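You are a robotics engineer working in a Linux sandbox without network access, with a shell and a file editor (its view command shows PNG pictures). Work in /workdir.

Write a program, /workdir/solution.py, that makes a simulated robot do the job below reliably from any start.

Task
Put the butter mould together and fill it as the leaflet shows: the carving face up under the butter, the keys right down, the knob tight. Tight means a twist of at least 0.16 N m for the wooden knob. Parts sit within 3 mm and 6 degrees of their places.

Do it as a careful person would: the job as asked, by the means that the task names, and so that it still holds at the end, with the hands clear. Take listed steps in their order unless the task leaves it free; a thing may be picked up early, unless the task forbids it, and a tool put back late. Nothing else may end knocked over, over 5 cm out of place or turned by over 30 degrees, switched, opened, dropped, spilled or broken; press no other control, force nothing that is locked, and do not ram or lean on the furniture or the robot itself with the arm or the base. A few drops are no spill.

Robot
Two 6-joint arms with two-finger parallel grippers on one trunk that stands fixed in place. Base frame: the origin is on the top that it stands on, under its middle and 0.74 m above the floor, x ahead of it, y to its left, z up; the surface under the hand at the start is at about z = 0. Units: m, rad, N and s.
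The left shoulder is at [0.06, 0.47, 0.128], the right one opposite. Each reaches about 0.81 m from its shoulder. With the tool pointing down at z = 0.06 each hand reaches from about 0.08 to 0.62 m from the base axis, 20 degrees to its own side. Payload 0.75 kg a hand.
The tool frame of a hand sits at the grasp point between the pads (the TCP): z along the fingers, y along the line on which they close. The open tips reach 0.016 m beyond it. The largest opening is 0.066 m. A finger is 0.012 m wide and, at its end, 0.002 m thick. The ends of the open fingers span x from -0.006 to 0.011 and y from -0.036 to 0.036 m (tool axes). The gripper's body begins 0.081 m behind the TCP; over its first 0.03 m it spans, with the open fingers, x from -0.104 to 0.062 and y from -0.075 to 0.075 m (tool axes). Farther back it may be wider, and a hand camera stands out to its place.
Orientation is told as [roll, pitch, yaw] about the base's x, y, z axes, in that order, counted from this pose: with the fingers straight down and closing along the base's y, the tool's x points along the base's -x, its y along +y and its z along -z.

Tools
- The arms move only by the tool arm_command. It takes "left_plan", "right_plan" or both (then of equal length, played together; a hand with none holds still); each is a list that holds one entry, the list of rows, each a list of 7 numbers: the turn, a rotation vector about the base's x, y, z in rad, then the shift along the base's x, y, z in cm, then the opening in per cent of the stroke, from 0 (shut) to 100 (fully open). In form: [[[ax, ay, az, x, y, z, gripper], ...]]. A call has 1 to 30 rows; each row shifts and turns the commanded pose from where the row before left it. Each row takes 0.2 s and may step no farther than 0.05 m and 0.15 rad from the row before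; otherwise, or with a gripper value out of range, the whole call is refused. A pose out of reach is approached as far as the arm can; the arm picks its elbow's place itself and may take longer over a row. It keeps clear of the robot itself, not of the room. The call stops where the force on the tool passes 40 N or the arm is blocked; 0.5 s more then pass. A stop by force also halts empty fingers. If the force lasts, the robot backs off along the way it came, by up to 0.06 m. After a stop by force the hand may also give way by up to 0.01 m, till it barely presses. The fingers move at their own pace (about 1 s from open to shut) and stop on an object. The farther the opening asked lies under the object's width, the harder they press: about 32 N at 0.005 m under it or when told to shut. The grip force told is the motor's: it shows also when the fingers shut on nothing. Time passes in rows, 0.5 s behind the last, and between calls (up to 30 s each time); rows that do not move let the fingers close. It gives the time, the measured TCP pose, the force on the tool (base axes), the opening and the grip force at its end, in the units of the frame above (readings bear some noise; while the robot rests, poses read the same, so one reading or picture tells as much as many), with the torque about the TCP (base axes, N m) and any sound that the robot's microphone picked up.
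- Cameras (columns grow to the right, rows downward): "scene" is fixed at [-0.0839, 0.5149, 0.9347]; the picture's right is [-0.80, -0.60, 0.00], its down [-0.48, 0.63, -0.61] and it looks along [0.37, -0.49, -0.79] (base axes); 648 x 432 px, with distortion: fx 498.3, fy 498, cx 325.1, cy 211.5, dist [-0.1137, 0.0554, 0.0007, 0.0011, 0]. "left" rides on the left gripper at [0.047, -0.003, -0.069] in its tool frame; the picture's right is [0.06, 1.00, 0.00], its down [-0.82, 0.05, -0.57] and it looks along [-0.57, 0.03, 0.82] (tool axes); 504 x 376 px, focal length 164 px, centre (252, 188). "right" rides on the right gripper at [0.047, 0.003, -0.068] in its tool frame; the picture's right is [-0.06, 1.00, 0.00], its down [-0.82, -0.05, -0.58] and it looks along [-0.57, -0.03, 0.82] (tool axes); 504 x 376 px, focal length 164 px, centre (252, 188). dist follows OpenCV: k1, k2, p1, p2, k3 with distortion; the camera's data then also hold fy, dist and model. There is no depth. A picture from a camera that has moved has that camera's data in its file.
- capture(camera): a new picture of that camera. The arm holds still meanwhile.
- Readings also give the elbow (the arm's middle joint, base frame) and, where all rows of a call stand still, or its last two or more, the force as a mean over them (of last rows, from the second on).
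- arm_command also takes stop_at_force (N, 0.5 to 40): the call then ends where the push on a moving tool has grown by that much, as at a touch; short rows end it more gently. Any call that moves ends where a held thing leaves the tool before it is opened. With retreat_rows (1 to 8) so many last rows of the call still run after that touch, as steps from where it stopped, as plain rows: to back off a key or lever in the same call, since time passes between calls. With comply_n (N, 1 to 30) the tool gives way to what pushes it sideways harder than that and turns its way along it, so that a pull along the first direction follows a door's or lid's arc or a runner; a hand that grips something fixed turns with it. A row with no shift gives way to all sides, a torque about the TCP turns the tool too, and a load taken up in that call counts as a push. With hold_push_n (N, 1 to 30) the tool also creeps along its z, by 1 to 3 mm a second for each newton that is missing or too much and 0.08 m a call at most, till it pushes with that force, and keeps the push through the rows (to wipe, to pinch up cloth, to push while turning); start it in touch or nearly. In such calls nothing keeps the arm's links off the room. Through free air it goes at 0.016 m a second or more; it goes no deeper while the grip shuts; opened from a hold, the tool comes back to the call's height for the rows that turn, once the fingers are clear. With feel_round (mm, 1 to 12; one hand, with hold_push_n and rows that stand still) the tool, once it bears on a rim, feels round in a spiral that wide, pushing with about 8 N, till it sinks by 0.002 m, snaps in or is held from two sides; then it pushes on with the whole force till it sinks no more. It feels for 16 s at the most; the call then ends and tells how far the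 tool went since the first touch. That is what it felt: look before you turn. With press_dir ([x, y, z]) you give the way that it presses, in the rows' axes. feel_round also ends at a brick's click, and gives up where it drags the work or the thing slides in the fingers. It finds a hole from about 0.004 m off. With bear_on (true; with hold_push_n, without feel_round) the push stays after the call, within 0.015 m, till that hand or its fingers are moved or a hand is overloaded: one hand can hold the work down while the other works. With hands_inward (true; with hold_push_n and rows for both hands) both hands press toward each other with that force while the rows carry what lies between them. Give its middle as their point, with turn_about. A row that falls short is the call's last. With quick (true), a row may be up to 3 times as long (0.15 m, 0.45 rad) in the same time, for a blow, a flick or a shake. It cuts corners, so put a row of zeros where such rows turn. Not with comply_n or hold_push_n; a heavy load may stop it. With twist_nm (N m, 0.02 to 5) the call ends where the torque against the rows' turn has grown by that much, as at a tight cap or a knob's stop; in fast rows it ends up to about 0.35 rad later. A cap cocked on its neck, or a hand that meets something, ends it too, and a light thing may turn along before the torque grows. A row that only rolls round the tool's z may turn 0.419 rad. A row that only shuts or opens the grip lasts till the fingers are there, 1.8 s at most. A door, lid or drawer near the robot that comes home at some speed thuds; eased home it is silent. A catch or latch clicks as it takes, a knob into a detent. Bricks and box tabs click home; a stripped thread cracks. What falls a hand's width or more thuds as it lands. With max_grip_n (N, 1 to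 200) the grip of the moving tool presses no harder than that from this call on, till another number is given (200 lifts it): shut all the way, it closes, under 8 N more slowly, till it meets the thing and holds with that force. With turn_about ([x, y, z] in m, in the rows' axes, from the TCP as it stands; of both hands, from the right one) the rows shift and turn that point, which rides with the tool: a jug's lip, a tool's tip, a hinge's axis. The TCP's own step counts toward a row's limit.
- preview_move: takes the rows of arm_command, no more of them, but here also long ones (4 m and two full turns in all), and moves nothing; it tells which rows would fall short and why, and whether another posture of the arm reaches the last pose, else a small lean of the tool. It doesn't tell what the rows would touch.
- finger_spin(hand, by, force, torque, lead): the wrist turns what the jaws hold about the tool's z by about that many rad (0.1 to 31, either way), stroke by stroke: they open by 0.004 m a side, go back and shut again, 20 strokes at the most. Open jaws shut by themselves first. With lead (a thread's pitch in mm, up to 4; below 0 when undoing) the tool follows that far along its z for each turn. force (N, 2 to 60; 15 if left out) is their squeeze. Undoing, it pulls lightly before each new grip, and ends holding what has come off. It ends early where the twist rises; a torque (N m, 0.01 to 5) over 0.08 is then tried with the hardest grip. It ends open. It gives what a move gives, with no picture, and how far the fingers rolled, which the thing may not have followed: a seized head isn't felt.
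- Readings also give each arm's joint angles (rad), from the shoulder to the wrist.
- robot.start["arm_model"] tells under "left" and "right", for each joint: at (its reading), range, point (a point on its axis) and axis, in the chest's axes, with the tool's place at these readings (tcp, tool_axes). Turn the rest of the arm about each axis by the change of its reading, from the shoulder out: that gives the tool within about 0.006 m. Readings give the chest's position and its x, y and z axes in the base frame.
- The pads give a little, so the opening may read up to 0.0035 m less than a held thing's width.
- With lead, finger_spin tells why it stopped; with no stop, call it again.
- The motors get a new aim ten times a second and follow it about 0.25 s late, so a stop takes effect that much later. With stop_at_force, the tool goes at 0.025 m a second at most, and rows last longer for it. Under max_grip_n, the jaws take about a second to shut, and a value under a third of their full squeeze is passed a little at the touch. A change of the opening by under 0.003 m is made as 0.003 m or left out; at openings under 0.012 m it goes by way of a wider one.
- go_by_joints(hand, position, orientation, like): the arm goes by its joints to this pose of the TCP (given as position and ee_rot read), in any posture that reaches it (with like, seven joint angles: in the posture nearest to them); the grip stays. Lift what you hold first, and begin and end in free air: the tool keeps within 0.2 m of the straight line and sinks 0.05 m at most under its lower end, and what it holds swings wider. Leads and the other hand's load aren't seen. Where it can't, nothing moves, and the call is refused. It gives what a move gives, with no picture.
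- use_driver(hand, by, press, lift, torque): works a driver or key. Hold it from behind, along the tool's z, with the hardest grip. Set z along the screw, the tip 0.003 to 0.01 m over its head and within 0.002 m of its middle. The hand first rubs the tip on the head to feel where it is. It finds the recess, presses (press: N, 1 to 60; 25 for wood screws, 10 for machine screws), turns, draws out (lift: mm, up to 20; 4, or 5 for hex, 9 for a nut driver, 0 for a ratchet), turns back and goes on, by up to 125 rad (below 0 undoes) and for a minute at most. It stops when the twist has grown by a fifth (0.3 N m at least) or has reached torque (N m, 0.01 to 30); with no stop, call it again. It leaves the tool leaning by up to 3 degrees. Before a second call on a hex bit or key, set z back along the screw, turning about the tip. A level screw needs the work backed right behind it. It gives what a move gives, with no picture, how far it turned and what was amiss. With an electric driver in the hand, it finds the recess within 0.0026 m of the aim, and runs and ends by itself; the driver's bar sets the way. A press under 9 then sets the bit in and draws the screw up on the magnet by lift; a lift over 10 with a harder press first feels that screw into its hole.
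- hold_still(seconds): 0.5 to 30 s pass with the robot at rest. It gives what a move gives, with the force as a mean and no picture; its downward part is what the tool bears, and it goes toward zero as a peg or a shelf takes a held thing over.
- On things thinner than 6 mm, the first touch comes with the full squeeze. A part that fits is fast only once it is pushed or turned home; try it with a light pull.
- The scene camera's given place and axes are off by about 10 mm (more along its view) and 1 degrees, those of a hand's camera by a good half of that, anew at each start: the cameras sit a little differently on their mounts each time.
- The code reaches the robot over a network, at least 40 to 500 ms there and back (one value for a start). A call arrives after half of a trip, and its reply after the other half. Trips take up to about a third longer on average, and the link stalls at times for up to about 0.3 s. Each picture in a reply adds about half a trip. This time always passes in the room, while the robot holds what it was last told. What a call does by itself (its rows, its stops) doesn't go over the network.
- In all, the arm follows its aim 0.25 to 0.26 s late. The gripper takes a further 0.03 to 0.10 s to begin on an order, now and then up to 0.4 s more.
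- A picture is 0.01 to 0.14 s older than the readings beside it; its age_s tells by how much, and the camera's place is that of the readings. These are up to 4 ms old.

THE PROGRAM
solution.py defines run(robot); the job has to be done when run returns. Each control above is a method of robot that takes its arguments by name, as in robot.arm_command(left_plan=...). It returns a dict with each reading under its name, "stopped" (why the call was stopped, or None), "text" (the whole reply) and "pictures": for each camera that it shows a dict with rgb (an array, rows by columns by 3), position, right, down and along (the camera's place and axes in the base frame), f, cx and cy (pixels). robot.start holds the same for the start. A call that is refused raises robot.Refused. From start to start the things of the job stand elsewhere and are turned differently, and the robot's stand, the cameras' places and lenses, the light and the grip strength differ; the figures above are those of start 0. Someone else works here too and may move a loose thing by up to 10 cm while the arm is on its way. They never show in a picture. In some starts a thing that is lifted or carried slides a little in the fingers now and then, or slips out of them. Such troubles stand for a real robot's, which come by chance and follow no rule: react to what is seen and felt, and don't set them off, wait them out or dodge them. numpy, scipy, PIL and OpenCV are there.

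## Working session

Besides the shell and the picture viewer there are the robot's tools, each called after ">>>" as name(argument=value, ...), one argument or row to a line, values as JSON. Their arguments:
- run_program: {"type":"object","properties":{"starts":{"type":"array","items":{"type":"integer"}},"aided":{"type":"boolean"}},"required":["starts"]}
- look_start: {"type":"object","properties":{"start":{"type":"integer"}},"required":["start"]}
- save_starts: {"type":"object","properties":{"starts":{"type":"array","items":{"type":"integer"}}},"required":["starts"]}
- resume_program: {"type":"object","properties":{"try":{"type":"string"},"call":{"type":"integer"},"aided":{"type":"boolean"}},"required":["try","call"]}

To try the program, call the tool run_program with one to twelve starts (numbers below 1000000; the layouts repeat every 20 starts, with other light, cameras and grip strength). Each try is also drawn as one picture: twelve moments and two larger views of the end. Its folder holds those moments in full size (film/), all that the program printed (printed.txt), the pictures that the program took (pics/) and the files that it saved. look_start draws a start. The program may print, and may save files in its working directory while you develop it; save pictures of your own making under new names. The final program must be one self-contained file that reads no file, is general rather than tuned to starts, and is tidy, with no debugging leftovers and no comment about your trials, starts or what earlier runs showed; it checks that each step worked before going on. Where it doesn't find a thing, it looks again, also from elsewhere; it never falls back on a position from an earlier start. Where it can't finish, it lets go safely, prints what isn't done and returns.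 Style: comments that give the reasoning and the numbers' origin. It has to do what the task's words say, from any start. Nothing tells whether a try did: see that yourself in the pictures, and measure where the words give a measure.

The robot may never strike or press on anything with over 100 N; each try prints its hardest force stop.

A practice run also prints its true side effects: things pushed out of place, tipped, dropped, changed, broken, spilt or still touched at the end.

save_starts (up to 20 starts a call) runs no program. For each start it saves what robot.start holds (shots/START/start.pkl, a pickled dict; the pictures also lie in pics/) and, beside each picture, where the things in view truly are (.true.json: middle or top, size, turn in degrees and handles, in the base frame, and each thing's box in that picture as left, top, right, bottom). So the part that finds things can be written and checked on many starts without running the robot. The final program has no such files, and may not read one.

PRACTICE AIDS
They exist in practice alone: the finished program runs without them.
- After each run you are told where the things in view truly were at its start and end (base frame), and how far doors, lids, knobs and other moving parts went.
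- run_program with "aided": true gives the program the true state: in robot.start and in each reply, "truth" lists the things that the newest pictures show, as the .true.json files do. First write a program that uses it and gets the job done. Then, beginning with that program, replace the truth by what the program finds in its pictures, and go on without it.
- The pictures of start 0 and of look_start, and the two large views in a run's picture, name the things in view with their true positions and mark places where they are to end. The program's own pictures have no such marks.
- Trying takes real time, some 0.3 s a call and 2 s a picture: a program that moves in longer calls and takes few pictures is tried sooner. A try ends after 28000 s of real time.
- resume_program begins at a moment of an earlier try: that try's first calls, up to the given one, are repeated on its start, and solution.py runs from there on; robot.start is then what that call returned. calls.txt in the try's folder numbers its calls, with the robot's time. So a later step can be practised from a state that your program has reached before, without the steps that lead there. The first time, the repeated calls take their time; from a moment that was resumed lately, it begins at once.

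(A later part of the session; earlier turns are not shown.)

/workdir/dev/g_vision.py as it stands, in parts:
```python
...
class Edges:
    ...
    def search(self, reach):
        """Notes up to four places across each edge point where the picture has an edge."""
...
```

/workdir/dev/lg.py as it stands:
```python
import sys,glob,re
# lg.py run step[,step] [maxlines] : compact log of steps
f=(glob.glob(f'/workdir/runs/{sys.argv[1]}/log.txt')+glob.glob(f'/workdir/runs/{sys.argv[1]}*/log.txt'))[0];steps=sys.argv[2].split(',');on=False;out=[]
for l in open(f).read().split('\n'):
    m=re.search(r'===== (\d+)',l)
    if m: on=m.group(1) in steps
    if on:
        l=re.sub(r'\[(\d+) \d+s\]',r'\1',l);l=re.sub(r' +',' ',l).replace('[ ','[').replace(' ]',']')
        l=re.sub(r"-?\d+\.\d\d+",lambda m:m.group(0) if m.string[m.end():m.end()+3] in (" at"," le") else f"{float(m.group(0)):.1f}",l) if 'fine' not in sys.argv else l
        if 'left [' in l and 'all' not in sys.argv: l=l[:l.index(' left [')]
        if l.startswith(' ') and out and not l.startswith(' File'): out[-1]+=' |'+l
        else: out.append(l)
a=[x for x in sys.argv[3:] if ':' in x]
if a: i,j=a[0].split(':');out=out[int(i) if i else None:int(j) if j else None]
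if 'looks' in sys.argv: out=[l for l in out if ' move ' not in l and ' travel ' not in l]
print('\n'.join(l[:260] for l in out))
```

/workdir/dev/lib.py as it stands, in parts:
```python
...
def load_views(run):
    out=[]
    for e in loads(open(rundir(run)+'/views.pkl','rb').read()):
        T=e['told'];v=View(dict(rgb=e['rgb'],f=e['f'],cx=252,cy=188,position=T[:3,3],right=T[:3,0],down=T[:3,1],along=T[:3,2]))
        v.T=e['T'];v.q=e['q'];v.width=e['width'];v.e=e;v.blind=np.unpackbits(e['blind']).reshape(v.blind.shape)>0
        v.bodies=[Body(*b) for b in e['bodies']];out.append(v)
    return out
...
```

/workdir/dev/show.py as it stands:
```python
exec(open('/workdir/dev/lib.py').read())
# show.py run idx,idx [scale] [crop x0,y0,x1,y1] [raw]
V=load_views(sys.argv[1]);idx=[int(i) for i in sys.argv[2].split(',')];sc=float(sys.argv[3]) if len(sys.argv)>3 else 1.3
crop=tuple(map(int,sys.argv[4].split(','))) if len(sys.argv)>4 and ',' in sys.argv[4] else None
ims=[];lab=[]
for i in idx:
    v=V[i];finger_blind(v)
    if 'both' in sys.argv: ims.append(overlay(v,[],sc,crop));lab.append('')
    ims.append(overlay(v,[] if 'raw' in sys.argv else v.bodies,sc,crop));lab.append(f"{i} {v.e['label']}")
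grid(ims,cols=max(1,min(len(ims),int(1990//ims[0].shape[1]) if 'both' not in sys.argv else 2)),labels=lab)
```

View /workdir/pics/a.png

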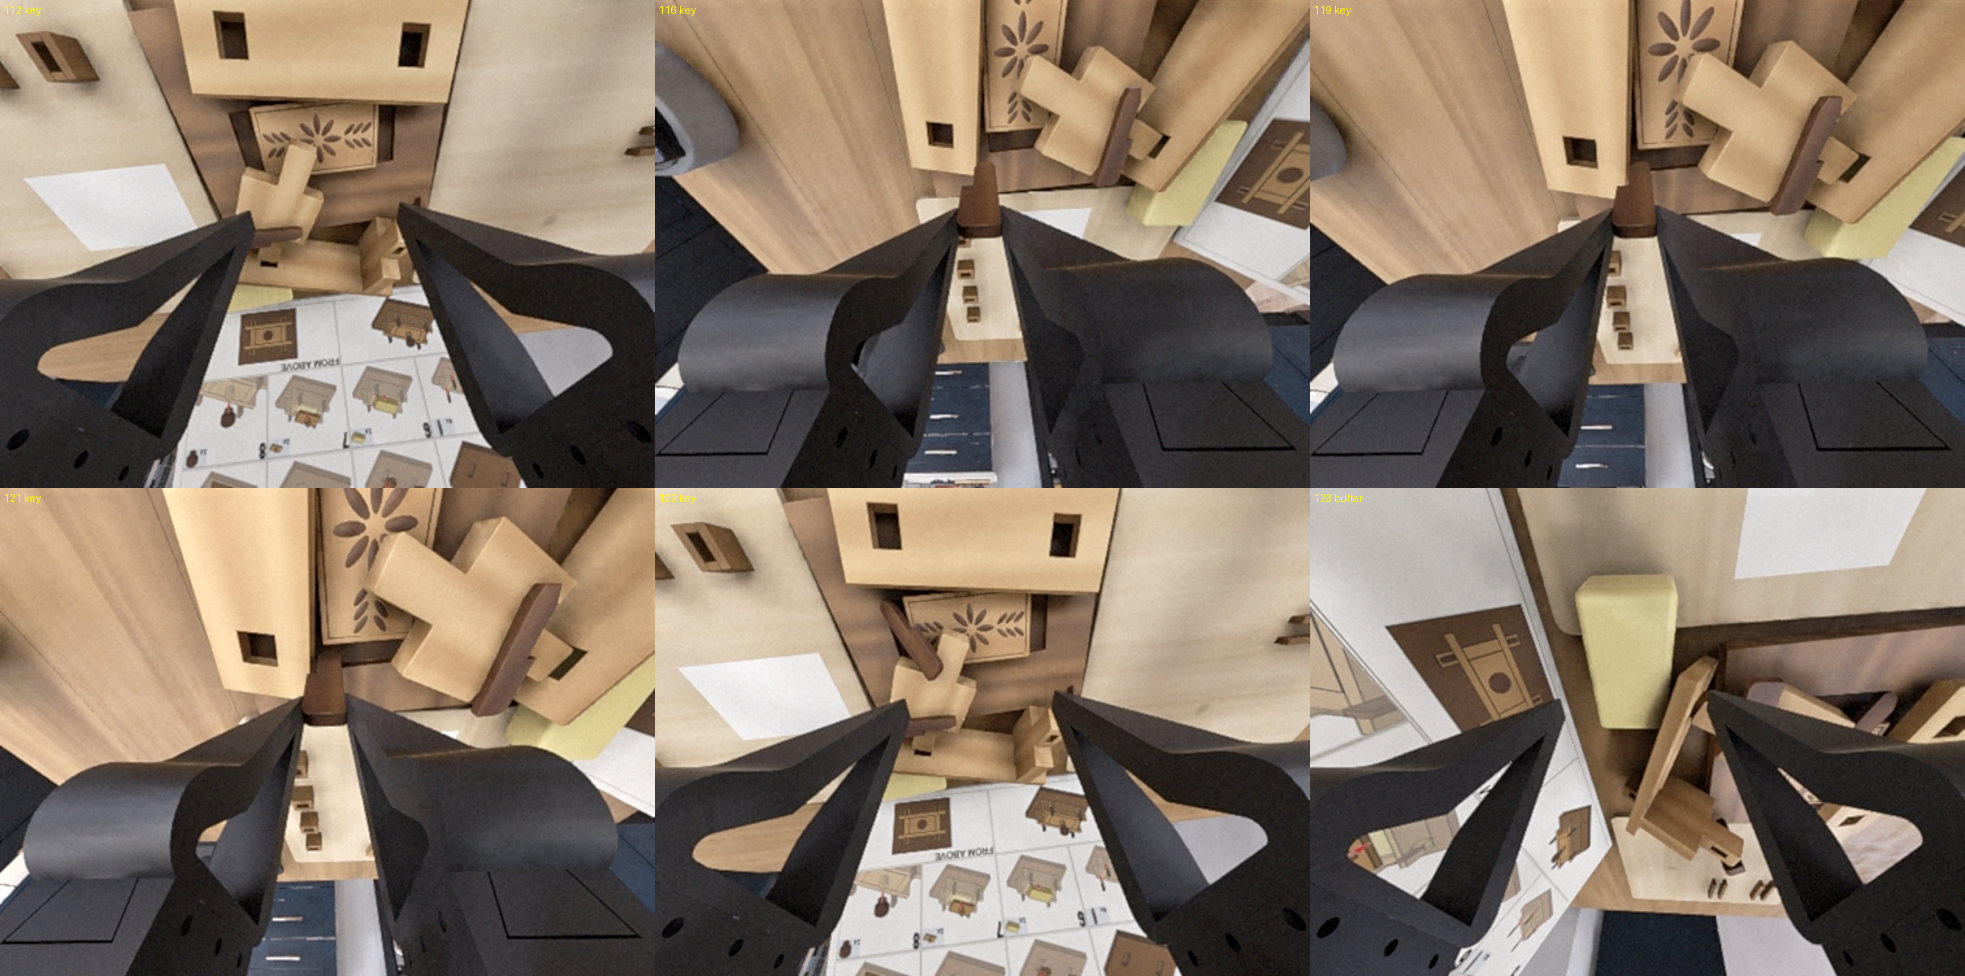

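```bash
cd /workdir && python3 dev/lg.py 029_start5 4,5,7 | cut -c1-250 | grep -v "plan left"
```

```text
126 ===== 4 front side board
129 travel l off [0.7 0.2 -0.8] [0.2 -0.4 0.4] q2 2.4 F [-2.0, -0.4, 1.4] tw 0.0 w 30.0
130 look#49 0.80 | side board 0.85 at [-72.7 364.4 -12.1] [-0.8 -0.1 0.1]
131 move l off [1.2 0.8 -0.2] [0.6 -0.3 0.1] q2 2.5 F [-1.5, 0.6, 2.8] tw 0.0 w 30.0
132 look#50 0.82 | side board 0.84 at [-72.8 364.5 -12.1] [-0.8 -0.2 0.1]
133 move l off [1.7 1.7 0.5] [0.4 -0.3 -0.1] q2 2.5 F [0.2, 1.2, 4.0] tw 0.0 w 30.0
134 grip 0 -> 0.0 32.5
135 move l off [-1.4 1.4 -1.5] [0.2 0.2 -0.0] q2 2.5 F [2.2, 0.5, -7.3] tw 0.0 w 11.4
136 true side [0.3, 0.4, 0.1] -90.0 1;
136 look#51 0.83 | load 0.79 at [-73.1 366.3 21.2] [0.1 0.1 -0.1] tips [-0.2 30.8 44.0] [-25.4 -0.2 0.]
138 travel l off [-1.0 -1.0 -1.2] [0.1 -0.3 0.1] q2 1.4 F [-6.0, 6.5, -0.7] tw -0.0 w 11.4
139 true side [0.4, 0.0, 0.1] -86.0 1;
139 look#52 0.67 | load 0.79 at [79.3 -0.2 28.8] [0.1 0.6 3.8] tips [-0.1 30.7 43.9] [-25.4 -1.0 -0.2] | e 0.76 at [-0.1 -0.1 -0. 0.1 0.0 0.6] | e 0.86 at [0.2 0.2 -0.0 0.1 -0.5 0.2]
140 move l off [0.3 -0.7 -0.1] [-0.1 0.2 0.2] q2 1.4 F [1.3, -2.2, 3.0] tw 0.0 w 11.4
141 true side [0.4, 0.0, 0.1] -86.0 0;
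141 look#53 0.71 | load 0.79 at [81.3 0.4 7.2] [0.0 0. 4.2] tips [-0.1 30.7 43.9] [-25.4 -1.0 -0.2] | e 0.72 at [0.1 0.0 -0.0 -0.3 -0.3 0.6] | e 0.82 at [0.1 0.5 -0. 0.0 -0.5 0.2]
142 move l off [1.0 -1.7 4.0] [-0.5 -0.4 0.3] q2 1.4 F [1.2, 1.0, 9.5] tw 0.0 w 11.4
143 true side [0.4, 0.0, 0.1] -86.0 0;
143 look#54 0.70 | load 0.79 at [81.7 0.1 -0.1] [0.2 -0.3 4.] tips [-0.1 30.8 43.4] [-26.2 -1.0 -0.0] | e 0.64 at [0.1 0.1 -0.1 -0.2 -0.2 0.5] | e 0.80 at [0.1 0.4 -0.0 -0.1 -0.3 0.2]
144 move l off [-0.5 -0.1 0.6] [-0.2 -0.2 0.1] q2 1.4 F [9.6, -8.1, -0.8] tw 0.1 w 11.4
145 move l off [1.7 -0.7 0.3] [-0.3 -0.5 0.1] q2 1.5 F [9.5, -7.5, 0.3] tw 0.0 w 11.4
146 true side [0.4, 0.0, 0.1] -86.0 1;
146 look#55 0.69 | load 0.74 at [71.4 0.6 0.4] [-0.0 -0.9 3.7] tips [-0.1 30.9 43.1] [-26.3 -0.8 0.2] | e 0.65 at [0.1 0.1 -0.1 -0.3 -0.2 0.4] | e 0.84 at [-0.1 0.2 0.0 -0.1 -0.2 0.4]
146 entered [0. 0. 0.]
147 move l off [-0.5 -0.3 0.2] [-0.1 -0.1 0.1] q2 1.5 F [8.3, -8.4, -1.6] tw 0.0 w 11.4
148 true side [0.4, 0.0, 0.1] -86.0 0;
148 look#56 0.70 | load 0.78 at [62.2 0.3 0.5] [-0.7 -0.4 3.5] tips [-0.2 30.7 43.2] [-25.8 -0.6 0.2] | e 0.64 at [0.1 0.1 -0.1 -0.3 -0.2 0.3] | e 0.83 at [0.2 -0.1 0.1 -0.9 -0.3 0.9]
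148 entered [0. 0. 0.]
149 move l off [1.3 -0.6 0.2] [-0.3 -0.2 0.4] q2 1.5 F [-0.3, 1.7, -3.1] tw -0.0 w 11.4
150 true side [0.4, 0.0, 0.1] -89.0 0;
150 look#57 0.68 | load 0.77 at [53.7 -0.2 0.2] [-0.3 -0.4 0.5] tips [-0.1 30.7 43.4] [-25.8 -0.5 0.1] | e 0.53 at [0.1 -0.0 -0.1 0.2 -0.3 0.4] | e 0.80 at [0.4 0.1 0.1 -0.3 -0.3 1.]
151 move l off [4.3 -0.0 1.6] [-0.4 -0.7 0.5] q2 1.5 F [7.4, -4.8, -1.2] tw 0.1 w 11.4
152 true side [0.4, 0.0, 0.1] -89.0 1;
152 look#58 0.73 | load 0.78 at [47.1 0.2 1.4] [-0.3 -0.8 0.4] tips [-0.1 30.7 43.4] [-25.8 -0.5 0.1] | e 0.62 at [-0.1 -0.1 0.0 0.1 -1.0 -0.1] | e 0.80 at [0.2 -0.4 0.2 -0.5 -1.4 0.5]
153 move l off [9.7 0.5 6.6] [-0.8 -1.4 0.8] q2 1.6 F [12.7, -8.5, 2.5] tw 0.1 w 11.4
154 true end [0.3, 0.1, 0.1] -89.0 4; side [0.4, 0.0, 0.1] -89.0 2; end [0.3, -0.0, 0.1] -89.0 5;
154 look#59 0.70 | load 0.78 at [43.6 0.4 6.9] [-0.7 -1.4 0.7] tips [-0.1 30.7 43.4] [-25.8 -0.5 0.2] | e 0.41 at [-0.4 0.2 -0.1 -0.6 -1.7 -0.1] | e 0.34 at [-1.1 -0.1 -0.1 0.6 -0.2 -1.1]
155 move l off [16.4 0.3 10.2] [-1.3 -1.7 1.5] q2 1.6 F [15.7, -5.9, 9.8] tw 0.1 w 11.4
156 true mould [0.3, 0.0, 0.0] -89.0 0; carved [0.3, 0.0, 0.0] -89.0 0;
156 look#60 0.54 | load 0.80 at [45.0 -0.4 6.8] [-0.7 -1.9 1.6] tips [0.0 30.8 43.3] [-26.4 -0.6 0.3] | e 0.32 at [-0.1 0.1 -0.0 -0.4 -0.6 -0.6] | e 0.29 at [0.0 0.2 0. 1.8 0.5 -0.6]
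157 move l off [12.6 -1.3 12.6] [-1.3 -1.7 1.3] q2 1.6 F [13.7, -7.0, 9.4] tw 0.0 w 11.4
158 true mould [0.3, 0.0, 0.0] -89.0 0; end [0.3, 0.1, 0.1] -89.0 2; side [0.4, 0.0, 0.1] -89.0 2; end [0.3, -0.0, 0.1] -90.0 4; carved [0.3, 0.0, 0.0] -89.0 0;
158 look#61 0.50 | load 0.79 at [30.9 -1.4 2.8] [-0.8 -1.2 1.2] tips [-0.1 30.8 43.3] [-26.9 -0.7 0.4] | e 0.24 at [-0. 0.0 0.0 -0.0 -0.2 -0.2] | e 0.34 at [0.1 -1.3 0.2 -0.2 -0.9 -0.3]
159 grip 0.0 -> 0.0 0.0
160 move l off [-1.2 0.0 -0.7] [0.4 -0.1 -0.0] q2 1.6 F [5.9, -8.1, -1.4] tw -0.0 w 21.3
161 travel l off [-0.5 0.1 -1.1] [0. 0.2 -0.2] q2 0.8 F [-8.0, 12.9, -5.1] tw 0.0 w 65.7
162 true mould [0.3, 0.0, 0.0] -87.0 0; end [0.3, 0.1, 0.0] -87.0 0; side [0.4, 0.0, 0.1] -86.0 0; end [0.3, -0.0, 0.0] -87.0 0; carved [0.3, 0.0, 0.0] -87.0 0;
162 look#62 0.68 | s 0.47 at [-0.5 -0.2 -0.0 -0.7 -0.7 0.3] | e 0.36 at [0.4 0.7 -0.0 -1.9 -0.2 1.4] | e 0.42 at [-0.1 0.3 0.0 -0.4 -1.0 1.4] | c 0.52 at [0.2 -0.2 -0.0 0. 0.0 0.4]
162 ===== 5 back side board
165 travel l off [0.8 -0.1 0.7] [0.1 -0.6 -0.1] q2 2.1 F [-0.3, -0.5, 2.3] tw 0.1 w 29.7
166 look#63 0.76 | side board 0.85 at [12.8 365.1 -12.5] [-0.2 -0.1 0.1]
167 move l off [0.9 1. 0.4] [0.2 -0.4 -0.1] q2 2.2 F [0.5, 0.8, 3.5] tw 0.0 w 29.7
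168 look#64 0.75 | side board 0.83 at [12.5 364.5 -12.4] [-0.6 -0.0 0.1]
169 move l off [0.0 0.4 0.1] [0.3 -0.2 -0.1] q2 2.3 F [0.5, 0.7, 4.0] tw -0.0 w 29.7
170 grip 0 -> 0.0 33.4
171 move l off [-1.5 -0.5 -1.3] [0.0 0.3 -0.2] q2 2.2 F [0.5, -0.1, -6.6] tw 0.0 w 11.4
172 true side [0.3, 0.4, 0.1] -90.0 0;
172 look#65 0.79 | load 0.82 at [12.4 364.4 21.9] [-0.4 -0.3 -0.3] tips [-0.3 29.8 44.3] [-24.8 0.4 0.1]
173 travel l off [-2.9 -3.8 9.9] [-1.3 -0.5 -0.1] q2 1.8 F [-6.9, 7.7, 7.3] tw -0.0 w 11.4
174 true end [0.3, 0.1, 0.1] -87.0 8; side [0.4, 0.0, 0.1] -87.0 8; end [0.3, -0.0, 0.1] -87.0 8; side [0.2, 0.0, 0.1] -94.0 1;
174 look#66 0.66 | load 0.78 at [-84.5 -3.2 38.5] [0.7 0.3 -4.4] tips [-0.2 29.7 44.0] [-26.5 -0.7 0.2] | e 0.22 at [-0.1 -0.1 0.0 0.2 0.2 0.5] | e 0.23 at [-0.5 0.0 -0.1 0.4 -1.2 0.6]
175 move l off [-4.2 -9.8 18.8] [-2.2 0.1 0.3] q2 1.9 F [-3.3, 1.4, 22.8] tw -0.1 w 11.4
176 true end [0.3, 0.1, 0.1] -87.0 28; side [0.3, 0.0, 0.1] -89.0 28; end [0.3, -0.0, 0.1] -87.0 28; side [0.2, 0.0, 0.1] -94.0 4;
176 look#67 0.67 | load 0.81 at [-89.3 -5.9 24.4] [2.6 2.1 -4.2] tips [-0.0 29.4 43.6] [-31.4 -2.8 0.4] | e 0.21 at [0.1 0.2 -0.0 -0.6 -0.4 -0.6] | e 0.24 at [-0.1 0.1 -0.0 0.9 -0.3 0.5]
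177 move l off [-5.3 -14.6 25.1] [-3.1 -0.3 0.] q2 1.9 F [-3.8, -1.5, 23.8] tw -0.1 w 11.4
178 true end [0.3, 0.1, 0.1] -86.0 28; side [0.3, 0.0, 0.1] -86.0 28; end [0.3, -0.0, 0.1] -86.0 28; side [0.2, 0.0, 0.1] -92.0 3;
178 look#68 0.26 | load 0.53 at [-85.2 -11.8 21.7] [-0.2 -1.5 -2.5] tips [-0.1 28.4 40.1] [-34.1 -1.4 -0.6] | e 0.26 at [0.6 0.1 0.1 -0.1 0.2 -0.4] | e 0.19 at [-0.2 -0.0 -0.1 -0.1 -0.8 0.7]
179 move l off [-4.3 -1.8 3.3] [-0.4 0.2 -0.0] q2 2.0 F [-1.9, 0.4, 4.9] tw -0.1 w 11.4
180 move l off [-4.8 -0.6 1.5] [-0.2 0.2 -0.2] q2 1.9 F [-7.3, 6.4, 0.7] tw -0.0 w 11.4
181 true end [0.3, 0.1, 0.1] -89.0 22; side [0.4, 0.0, 0.1] -90.0 20; end [0.3, -0.0, 0.1] -88.0 17; side [0.3, 0.0, 0.1] -95.0 3;
181 look#69 0.34 | load 0.26 at [-73.6 -6.3 6.0] [0.3 -1.4 -4.1] tips [-2.3 33.9 57.4] [-35.1 -1.0 -1.6] | e 0.14 at [0.1 0.1 -0.0 -0.4 0.2 -0.1] | e 0.22 at [-0.3 0.1 -0.0 -0.4 -0.6 0.2]
182 move l off [-1. 0.8 -0.2] [-0. 0.0 0.1] q2 2.0 F [5.1, -8.4, -2.3] tw 0.0 w 11.4
183 move l off [-3.2 1.4 -1.5] [-0.1 0.2 -0.1] q2 2.0 F [-5.0, 5.2, -0.7] tw 0.0 w 11.4
184 true end [0.4, 0.1, 0.1] -91.0 22; side [0.4, 0.0, 0.1] -91.0 24; end [0.4, -0.0, 0.1] -90.0 22; side [0.3, 0.0, 0.1] -95.0 3;
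184 look#70 0.31 | load 0.25 at [-72.8 3.2 -1.5] [0.0 -0.0 -3.9] tips [-2.3 33.9 57.4] [-35.1 -1.0 -1.6] | e 0.11 at [0.1 0.0 0. 0.0 0.0 -0.1] | e 0.24 at [0.0 0.0 -0.0 -1.3 -0.2 0.2]
185 move l off [-0.7 1.2 -1.1] [0.0 -0.2 -0.2] q2 2.0 F [6.7, -7.2, -3.3] tw -0.0 w 11.4
186 move l off [-3.1 2.6 -1.6] [-0.0 -0.1 -0.3] q2 2.0 F [-6.1, 6.0, -0.8] tw 0.0 w 11.4
187 look#71 0.35 | load 0.24 at [-72.0 4.7 -2.4] [2. -0.6 -4.1] tips [-2.5 34.4 57.3] [-37.1 -0.5 -1.6] | e 0.17 at [0.1 0.0 -0. -0.0 0.0 -0.1] | e 0.24 at [0.1 -0.0 -0.0 -1.8 -0.2 0.5]
187 entered [0. -0. 0.]
188 move l off [-2.8 1.3 -1.0] [0.1 0.0 -0.3] q2 2.0 F [-4.5, 6.0, -0.6] tw 0.0 w 11.4
189 true side [0.3, 0.0, 0.1] -95.0 1;
189 look#72 0.32 | load 0.28 at [-63.4 0.9 0.7] [0.6 -0.2 -3.7] tips [-2.5 34.9 56.6] [-37.7 -0.5 -1.5] | e 0.19 at [0.3 0.1 -0.0 -0.2 0.1 -0.3] | e 0.21 at [-0.2 0.1 -0.0 -1.7 -0.6 0.6]
189 entered [0. -0. 0.]
190 move l off [-1.5 -0.7 1.6] [-0.1 -0.1 -0.3] q2 2.0 F [-1.9, 1.9, 1.7] tw -0.0 w 11.4
191 true side [0.3, 0.0, 0.1] -91.0 0;
191 look#73 0.26 | load 0.26 at [-53.6 -1.1 1.8] [-0.0 -0.1 -0.3] tips [-2.5 34.9 56.6] [-37.7 -0.5 -1.5] | e 0.16 at [0.2 0.0 -0. -0.0 0.1 -0.1] | e 0.18 at [0.0 0.4 -0.1 -1.3 -0.3 0.3]
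192 move l off [-3.8 0.1 0.2] [0. 0.1 -0.5] q2 1.9 F [-6.1, 5.2, -0.2] tw 0.1 w 11.4
193 true end [0.4, 0.1, 0.1] -94.0 21; side [0.4, 0.0, 0.1] -96.0 23; end [0.4, -0.0, 0.1] -93.0 21; side [0.3, 0.0, 0.1] -91.0 0;
193 look#74 0.27 | load 0.30 at [-45.5 -0.8 1.3] [-0.2 0. -0.4] tips [-2.5 34.9 56.6] [-37.7 -0.5 -1.5] | e 0.10 at [0.1 -0.0 0.0 0.1 0.2 0.1] | e 0.24 at [-0.1 0.2 0.0 -0.5 -0.7 -0.2]
194 move l off [-3.8 0.9 -0.1] [0.4 -0.1 -0.7] q2 1.9 F [-8.1, 6.2, 0.8] tw 0.0 w 11.4
195 true end [0.4, 0.1, 0.1] -96.0 21; side [0.4, 0.0, 0.1] -98.0 25; end [0.4, -0.0, 0.1] -96.0 22; side [0.3, 0.0, 0.1] -92.0 1;
195 look#75 0.32 | load 0.27 at [-36.3 1.7 -2.5] [0.5 -0.2 -0.7] tips [-2.5 34.9 56.6] [-37.7 -0.5 -1.5] | e 0.08 at [0. -0.0 0.0 0.0 0.2 0.1] | e 0.17 at [-0.2 0.2 0.0 -0.7 0.6 -1.2]
196 move l off [-2.5 -0.2 -0.6] [0.1 0.0 -0.4] q2 1.9 F [-6.9, 5.8, -1.6] tw -0.0 w 11.4
197 true end [0.4, 0.1, 0.1] -96.0 23; side [0.4, 0.0, 0.1] -97.0 21; end [0.4, -0.0, 0.1] -96.0 18; side [0.3, 0.0, 0.1] -92.0 0;
197 look#76 0.34 | load 0.26 at [-33.0 -0.6 -1.6] [0.3 0.1 -0.6] tips [-2.5 34.9 56.6] [-37.7 -0.5 -1.5] | e 0.11 at [-0.1 -0.0 -0. 0.1 -0.1 -0.] | e 0.12 at [0.1 0.2 -0.2 -1.8 -0.5 -0.7]
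198 grip 0.0 -> 0.0 0.0
199 move l off [-2.9 0.0 0.6] [0.2 -0.1 -0.1] q2 1.9 F [6.3, -7.6, -1.5] tw -0.0 w 21.3
200 travel l off [-0.9 0.0 -0.2] [0.1 -0.2 -0.3] q2 0.8 F [-7.9, 12.8, -5.2] tw -0.0 w 66.0
201 true end [0.4, 0.1, 0.1] -96.0 25; side [0.4, 0.0, 0.1] -99.0 22; side [0.3, 0.0, 0.1] -93.0 0;
201 look#77 0.59 | s 0.30 at [0.1 0.1 0.0 0.1 0.5 0.1] | s 0.66 at [0.4 -0.1 0.0 -0.6 -0.1 -2.2] | e 0.33 at [-0.5 0.5 -0.0 -2.9 -0.9 0.7] | e 0.23 at [-0.1 -0.4 -0.0 -0.4 -0.4 0.8] | c 0.18 at [-0.3 0.2 -0.0 0.2 -0.0 -0.3]
202 ===== 7 key
202 plan right key 2.9 0.0 z [0. 0.5 -0.9] x [-0. -0.9 -0.5]
202 plan right key 2.9 0.0 z [0. 0.5 -0.9] x [-0. -0.9 -0.5]
202 plan right key 2.9 0.0 z [0. 0.5 -0.9] x [-0. -0.9 -0.5]
202 plan right key 2.9 0.0 z [0. 0.5 -0.9] x [-0. -0.9 -0.5]
202 plan right key 2.9 0.0 z [0. 0.5 -0.9] x [-0. -0.9 -0.5]
204 travel r off [-1.1 -0.4 0.1] [-0.0 -0.2 0.0] q2 2.3 F [-0.7, -1.6, 1.8] tw 0.1 w 36.0
205 look#78 0.69 | key 0.70 at [-85.3 -169.5 -12.3] [0.1 0.1 -0.0]
206 move r off [0.3 -0.2 1.0] [-0.1 -0.3 -0.3] q2 2.3 F [0.7, -0.4, 4.2] tw -0.0 w 36.0
207 look#79 0.68 | key 0.74 at [-85.2 -169.3 -12.2] [0.1 0.1 0.1]
208 move r off [0.8 0.4 1.3] [0.3 -0.2 -0.3] q2 2.3 F [-0.2, -0.7, 3.2] tw -0.0 w 36.0
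209 grip 0 -> 0.0 32.9
210 move r off [-0.3 -1.3 1.5] [-0.2 -0.2 -0.1] q2 2.2 F [0.9, 1.0, -4.8] tw -0.0 w 18.0
211 true walnut [0.2, -0.2, 0.1] -90.0 1;
211 look#80 0.66 | load 0.75 at [-85.4 -169.3 24.1] [-0. 0.1 0.] tips [-0.3 0.3 60.0] [30.3 -0.7 -0.1]
212 travel r off [-0.0 1.1 6.7] [0.3 -0.4 0.2] q2 0.7 F [-3.4, -4.9, 2.4] tw 0.0 w 18.0
213 true walnut [0.4, 0.1, 0.1] -90.0 1;
213 look#81 0.52 | load 0.81 at [53.9 59.9 81.] [-0.1 -0.1 0.3] tips [-0.2 0.1 60.3] [30.6 -1.0 -0.2] | e 0.00 at [0. 0. 0. 0. -0. 0.] | e 0.28 at [-0.1 -0.1 0. -0.3 -0.2 -0.7]
214 move r off [-1.4 6.2 28.5] [2.8 -0.9 -0.1] q2 0.9 F [3.2, 4.1, 6.8] tw 0.1 w 18.0
215 true end [0.4, 0.1, 0.1] -97.0 19; side [0.4, 0.0, 0.1] -98.0 18; walnut [0.4, 0.1, 0.1] -90.0 3;
215 look#82 0.51 | load 0.81 at [52.2 63.1 78.7] [2.4 -0.8 -0.0] tips [-0.2 0.1 60.3] [30.6 -0.9 -0.2] | e 0.00 at [0. 0. 0. 0. -0. 0.] | e 0.24 at [-0.2 -0.2 -0.0 -0.2 -0.8 -0.4]
216 move r off [-8.6 14.2 31.3] [3.6 -0.4 0.2] q2 0.9 F [-7.0, -5.2, 15.7] tw 0.2 w 18.3
217 true end [0.4, 0.1, 0.1] -102.0 2; side [0.4, 0.0, 0.1] -99.0 1; end [0.4, -0.0, 0.1] -95.0 2; side [0.3, 0.0, 0.0] -100.0 101; walnut [0.4, 0.1, 0.1] -90.0 4; carved [0.3, 0.0, 0.0] -86.0 0;
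217 look#83 0.55 | load 0.80 at [40.3 72.1 69.3] [2.8 0.7 0.2] tips [0.2 -0.2 59.8] [31.3 -2.6 0.3] | e 0.00 at [0. 0. 0. 0. -0. 0.] | e 0.29 at [-0.5 -0.4 0.0 0.9 -0.7 0.5]
218 move r off [-7.0 10.8 21.3] [2.5 -0.1 0.1] q2 1.0 F [3.5, 10.4, 7.4] tw 0.2 w 18.0
219 move r off [-5.2 13.3 31.4] [3.5 -0.7 -0.3] q2 1.0 F [0.6, 3.9, 21.2] tw 0.2 w 18.0
220 true end [0.4, 0.1, 0.1] -98.0 1; side [0.4, 0.0, 0.1] -100.0 0; end [0.4, -0.0, 0.1] -96.0 0; walnut [0.4, 0.1, 0.1] -90.0 5;
220 look#84 0.52 | load 0.82 at [48.3 64.5 70.] [3.9 -0.9 -0.3] tips [0.1 -0.2 59.8] [31.0 -2.4 0.3] | e 0.00 at [0. 0. 0. 0. -0. 0.] | e 0.27 at [-0.5 -0.2 0.0 1.0 0.3 -0.6]
221 move r off [-6.9 10.5 21.4] [2.5 -0.3 0.2] q2 1.0 F [-8.0, -5.0, 9.5] tw 0.2 w 18.0
222 move r off [-4.0 13.5 32.1] [3.8 -0.8 -0.4] q2 1.0 F [2.7, 4.8, 22.3] tw 0.2 w 18.0
223 true walnut [0.4, 0.1, 0.1] -89.0 10;
223 look#85 0.54 | load 0.80 at [50.2 67.5 69.9] [9.1 -0.6 -0.3] tips [0.1 -0.9 59.8] [25.9 -2.6 0.4] | e 0.00 at [0. 0. 0. 0. -0. 0.] | e 0.28 at [-0.6 -0.2 0.1 -0.1 0.4 -1.2]
224 move r off [-5.0 7.6 20.0] [2.1 -0.6 0.1] q2 0.9 F [-7.9, -8.3, 6.4] tw 0.1 w 18.0
225 move r off [-0.2 3.7 8.6] [1.0 -0.6 -0.1] q2 0.9 F [-0.5, -1.5, 5.7] tw 0.0 w 18.0
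226 true end [0.4, 0.1, 0.1] -98.0 23; side [0.4, 0.0, 0.1] -99.0 20; end [0.4, -0.0, 0.1] -95.0 21; walnut [0.4, 0.1, 0.1] -88.0 50;
226 look#86 0.50 | load 0.38 at [54.1 37.2 42.1] [5.0 -0.3 -0.1] tips [-0.4 14.8 62.9] [21.7 -2.7 0.7] | e 0.00 at [0. 0. 0. 0. -0. 0.] | e 0.24 at [-0.1 0.1 0.0 -1.1 -0.1 -0.5]
227 move r off [-1.6 -1.2 -0.8] [-0.3 -0.2 0.3] q2 0.5 F [-8.4, -11.6, -2.6] tw -0.0 w 18.0
228 move r off [-1.9 1.2 -0.8] [0.0 0.1 0.1] q2 0.5 F [11.2, 16.1, 3.2] tw -0.0 w 18.0
229 true end [0.4, 0.1, 0.0] -103.0 34; side [0.4, 0.0, 0.0] -102.0 34; end [0.4, -0.0, 0.1] -98.0 36; walnut [0.4, 0.1, 0.1] -89.0 47;
229 look#87 0.52 | load 0.27 at [48.7 51.8 33.6] [0.8 1.3 0.] tips [-0.4 15.2 63.2] [20.6 -3.6 1.0] | e 0.00 at [0. 0. 0. 0. -0. 0.] | e 0.30 at [-0.0 -0.1 0.0 -0.5 -0.8 -0.6]
229 entered [0. -0.0 0.]
230 move r off [-2.0 0.3 -0.6] [-0.1 -0.1 -0.1] q2 0.6 F [10.8, 16.5, 1.8] tw 0.0 w 18.0
231 true walnut [0.4, 0.1, 0.1] -87.0 46;
231 look#88 0.49 | load 0.28 at [50.0 52.9 24.8] [0.1 -0.1 -0.3] tips [-0.4 15.2 63.2] [20.6 -3.6 1.0] | e 0.00 at [0. 0. 0. 0. -0. 0.] | e 0.34 at [-0.1 -0.2 -0.0 0.1 -0.7 0.0]
232 move r off [-1.8 2.3 3.5] [0.2 -0.1 -0.1] q2 0.6 F [9.0, 14.2, 2.2] tw 0.0 w 18.0
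233 true walnut [0.4, 0.1, 0.1] -87.0 46;
233 look#89 0.49 | load 0.28 at [50.8 53.0 17.4] [0.1 -0.2 -0.1] tips [-0.4 15.2 63.2] [20.6 -3.6 1.0] | e 0.00 at [0. 0. 0. 0. -0. 0.] | e 0.31 at [0.1 -0.1 -0.1 0.3 -1.0 -0.3]
234 move r off [-0.9 2.3 6.] [0.5 -0.4 -0.0] q2 0.7 F [9.4, 15.6, 2.9] tw -0.0 w 18.0
235 true end [0.4, 0.1, 0.0] -103.0 28; side [0.5, 0.0, 0.0] -105.0 30; end [0.4, -0.0, 0.1] -102.0 34; walnut [0.4, 0.1, 0.1] -87.0 47;
235 look#90 0.49 | load 0.35 at [53.4 49.4 10.2] [-2.3 -1.7 0.1] tips [-0.6 15.5 63.8] [23.2 -2.7 0.4] | e 0.00 at [0. 0. 0. 0. -0. 0.] | e 0.17 at [-0.2 -0.1 -0. 0.2 -0.4 0.5]
236 grip 0.0 -> 0.0 0.1
237 move r off [-3.3 -1.1 -5.5] [-0.9 0.5 0.2] q2 0.7 F [1.3, 1.3, -5.2] tw -0.0 w 27.9
238 travel r off [-2.2 -1.3 -2.5] [-0.7 0.2 0.3] q2 0.8 F [1.7, 3.0, -3.3] tw -0.1 w 66.0
239 true walnut [0.4, 0.1, 0.1] -58.0 23;
239 look#91 0.61 | s 0.42 at [0.3 -0.3 0.0 -0.4 0.7 0.9] | s 0.30 at [0. -0.1 0.0 0.2 0.5 -0.8] | k 0.13 at [-0.1 0.0 -0.0 -0.1 -0.2 0.1] | e 0.31 at [-0.1 -0.1 -0.0 -0.9 -0.4 -0.5] | e 0.18 at [0.4 -0.3 -0.0 1.8 0.8 0.2] | c 0.20 at [-0.6 0.1 -0.0 0
```

```bash
cd /workdir && grep -l "left the tool" runs/*/log.txt runs/*/printed.txt 2>/dev/null; grep -h "STOPPED" runs/*/log.txt | cut -c1-200 | sort | uniq -c | sort -rn | head -30; ls runs | wc -l; python3 dev/lg.py 029_start4 1,2,3,4 | grep -B8 -A3 STOPPED | cut -c1-220; tail -5 runs/029_start4/calls.txt | cut -c1-400
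```

```text
runs/029_start4/log.txt
runs/029_start4/printed.txt
      1 [76 200s] STOPPED arm_command stopped in row 8 (left hand): the held thing left the tool; the commanded pose is now the measured one
      1 [398 958s] STOPPED finger_spin the jaws are shut, and hold nothing
      1 [396 955s] STOPPED finger_spin the jaws are shut, and hold nothing
      1 [396 939s] STOPPED finger_spin the jaws are shut, and hold nothing
      1 [394 951s] STOPPED finger_spin the jaws are shut, and hold nothing
      1 [394 936s] STOPPED finger_spin the jaws are shut, and hold nothing
      1 [392 948s] STOPPED finger_spin the jaws are shut, and hold nothing
      1 [392 932s] STOPPED finger_spin the jaws are shut, and hold nothing
      1 [390 944s] STOPPED finger_spin the jaws are shut, and hold nothing
      1 [390 929s] STOPPED finger_spin the grip shut on nothing
      1 [388 938s] STOPPED finger_spin the force on the tool changed by as much as was asked; the commanded pose is now the measured one
62
68 plan left end board 0.1 3.1 z [0. -0.2 -1.0] x [-0. 1.0 -0.2]
68 plan left end board 0.1 3.1 z [0. -0.2 -1.0] x [-0. 1.0 -0.2]
70 travel l off [-0.1 0.0 0.4] [-0.0 -0.2 -0.1] q2 2.3 F [-1.1, 0.6, 2.4] tw -0.0 w 65.1
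71 look#28 0.81 | end board 0.86 at [-32.6 330.8 -12.1] [-0.2 -0.3 87.1]
72 move l off [0.5 -0.2 0.0] [-0. -0.1 0.1] q2 2.3 F [-0.5, -0.3, 3.2] tw 0.0 w 65.1
73 look#29 0.81 | end board 0.84 at [-32.5 330.8 -12.4] [-0.2 -0.1 87.1]
74 move l off [0.2 -0.9 0.1] [-0.1 -0.0 0.2] q2 2.4 F [-0.1, -1.3, 3.6] tw -0.1 w 65.1
75 grip 0 -> 0.1 33.2
76 STOPPED arm_command stopped in row 8 (left hand): the held thing left the tool; the commanded pose is now the measured one
76 Traceback (most recent call last):
 File "solution.py", line 1407, in run | note('=====', i, name); t = time.process_time(); step() | ~~~~^^
 File "solution.py", line 1316, in <lambda> | ("near end board", lambda: self.set_end_board(1)), | ~~~~~~~~~~~~~~~~~~^^^
72 193.5 s arm_command
73 193.7 s capture
74 196.2 s arm_command
75 197.8 s arm_command
76 200.5 s arm_command
```

```bash
cd /workdir && cat > /tmp/slides.py <<'EOF'
import glob,re
import numpy as np
for f in sorted(glob.glob('/workdir/runs/02*/log.txt')):
    last=None;step=''
    for l in open(f):
        m=re.search(r'===== (.*)',l)
        if m: step=m.group(1);last=None
        m=re.search(r'load (\S+) at \[(.*?)\].* tips \[(.*?)\] \[(.*?)\]',l)
        if m:
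            t=np.array(m.group(3).split(),float);p=np.array(m.group(2).split(),float)
            if last is not None and np.abs(t-last).max()>2.5 and float(m.group(1))>0.55: print(f.split('/')[3],step,last,'->',t,'at',p,m.group(1))
            last=t
EOF
python3 /tmp/slides.py | head -60
```

```text
021_start1 5 back side board [-0.15 -0.75 46.25] -> [ 2.000e-02 -3.650e+00  4.695e+01] at [-82.2   -0.65   5.62] 0.84
021_start15 3 carved block [ 0.62 -0.59  3.75] -> [ 0.61 -0.82  7.7 ] at [-0.39 -5.63 25.3 ] 0.64
022_start15 3 carved block [-0.31 -1.9   4.18] -> [-0.44 -3.68 18.34] at [ -0.16 -10.2   98.97] 0.82
023_start1 13 knob [ 0.21  4.63 15.2 ] -> [ 0.51  3.46 17.77] at [-137.45  -36.42   11.73] 0.70
024_start1 13 knob [ 0.21  3.89 14.94] -> [ 0.35  3.72 18.  ] at [-137.69  -37.81   11.18] 0.71
028_start1 13 knob [ 0.18  4.45 22.24] -> [-0.19 -4.89 22.81] at [ -0.99   0.81 121.68] 0.76
029_start10 3 carved block [-0.09  0.07  7.29] -> [-0.35  1.75 21.2 ] at [-0.3  -8.81 10.03] 0.74
029_start10 13 knob [ 0.4   3.7  22.89] -> [-0.4  -3.75 22.92] at [ -1.42  -1.56 123.29] 0.74
029_start11 13 knob [ 0.33  3.03 21.05] -> [-0.35 -3.05 21.08] at [-2.6000e-01  4.0000e-02  1.2398e+02] 0.73
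029_start15 3 carved block [-0.38 -0.06  1.05] -> [-0.44 -1.37  4.36] at [  0.46  -2.72 107.74] 0.78
029_start15 13 knob [-0.19  4.75 20.65] -> [ 0.21 -4.74 20.62] at [ -0.23  -1.68 123.49] 0.77
029_start3 12 presser [ 0.28 11.77 15.65] -> [ 0.05  7.99 13.6 ] at [ 0.92  0.78 66.52] 0.58
029_start3 13 knob [-0.46  3.51 21.05] -> [ 0.44 -3.44 21.04] at [  1.21  -2.34 122.82] 0.77
029_start5 3 carved block [0.1  0.38 3.04] -> [-0.27  1.05  6.61] at [ 2.000e-02 -6.830e+00  2.093e+01] 0.78
029_start5 11 butter [ 2.000e-02 -6.900e+00  2.253e+01] -> [ 0.16 -7.31 25.63] at [-2.23  1.57 39.44] 0.70
029_start6 3 carved block [ 0.03 -1.52  3.7 ] -> [-0.11 -5.66 11.61] at [ 0.51  4.84 -6.58] 0.80
029_start6 13 knob [ 0.07  3.81 20.71] -> [-0.06 -4.44 21.66] at [ -1.03   0.72 121.74] 0.79
029_start7 13 knob [ 0.04  2.8  21.34] -> [-0.05 -2.81 21.33] at [ -2.57  -1.09 122.82] 0.72
029_start8 7 key [ 0.19  0.83 59.41] -> [ 0.88  3.7  58.52] at [49.73 56.42  9.5 ] 0.59
029_start8 13 knob [-0.62  4.65 20.84] -> [ 0.28 -4.53 22.76] at [-137.19  -36.85    9.02] 0.66
029_start9 1 far end board [ 0.13  0.18 56.11] -> [ 0.31 -0.08 58.88] at [ -1.22 -59.08  28.29] 0.81
029_start9 2 near end board [ 0.31 -0.9  56.43] -> [ 0.3  -0.33 61.32] at [-0.8  60.39 23.56] 0.81
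029_start9 11 butter [-0.37  1.04 25.74] -> [ 1.2   2.37 28.7 ] at [-0.3  -1.83 36.15] 0.65
029_start9 13 knob [-0.17  3.5  22.33] -> [ 0.17 -3.51 22.33] at [-2.2200e+00  6.0000e-02  1.2313e+02] 0.78
```

```bash
cd /workdir && python3 dev/show.py 029_start2 58,68,75 1.9 both; python3 - <<'EOF'
exec(open('/workdir/dev/lib.py').read())
V=load_views('029_start2')
for i in (58,62,68,75,79):
    print(i,[(t['name'][:6],t['centre'],t['yaw'],t['tilt']) for t in V[i].e['truth'] if t['name'] in('end board','side board','mould plinth')])
print(V[75].e['truth'][0])
EOF
```

```text
58 [('mould ', [0.335, 0.015, 0.011], -90.0, 0), ('end bo', [0.335, -0.044, 0.049], -90.0, 0), ('side b', [0.37, 0.015, 0.053], -90.0, 0), ('end bo', [0.335, 0.074, 0.049], -90.0, 0), ('side b', [0.347, 0.38, 0.041], -90.0, 0)]
62 [('mould ', [0.335, 0.015, 0.011], -90.0, 0), ('end bo', [0.335, -0.044, 0.049], -90.0, 0), ('side b', [0.37, 0.015, 0.053], -90.0, 0), ('end bo', [0.335, 0.074, 0.049], -90.0, 0), ('side b', [0.252, 0.015, 0.086], -94.0, 1)]
68 [('mould ', [0.335, 0.015, 0.011], -90.0, 0), ('end bo', [0.335, -0.044, 0.049], -90.0, 0), ('side b', [0.37, 0.015, 0.053], -90.0, 0), ('end bo', [0.335, 0.074, 0.049], -89.0, 0), ('side b', [0.263, 0.014, 0.053], -94.0, 0)]
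75 [('mould ', [0.335, 0.015, 0.011], -90.0, 0), ('end bo', [0.335, -0.044, 0.049], -90.0, 0), ('side b', [0.37, 0.015, 0.053], -90.0, 0), ('end bo', [0.335, 0.074, 0.049], -90.0, 0), ('side b', [0.27, 0.015, 0.053], -94.0, 0)]
79 [('mould ', [0.335, 0.015, 0.011], -90.0, 0), ('end bo', [0.335, -0.044, 0.049], -90.0, 0), ('side b', [0.37, 0.015, 0.053], -90.0, 0), ('end bo', [0.335, 0.074, 0.049], -90.0, 0), ('side b', [0.269, 0.015, 0.053], -94.0, 0)]
{'name': 'mould plinth', 'centre': [0.335, 0.015, 0.011], 'size': [0.22, 0.18, 0.022], 'yaw': -90.0, 'tilt': 0, 'foot_top_z': [0.0, 0.022]}
```

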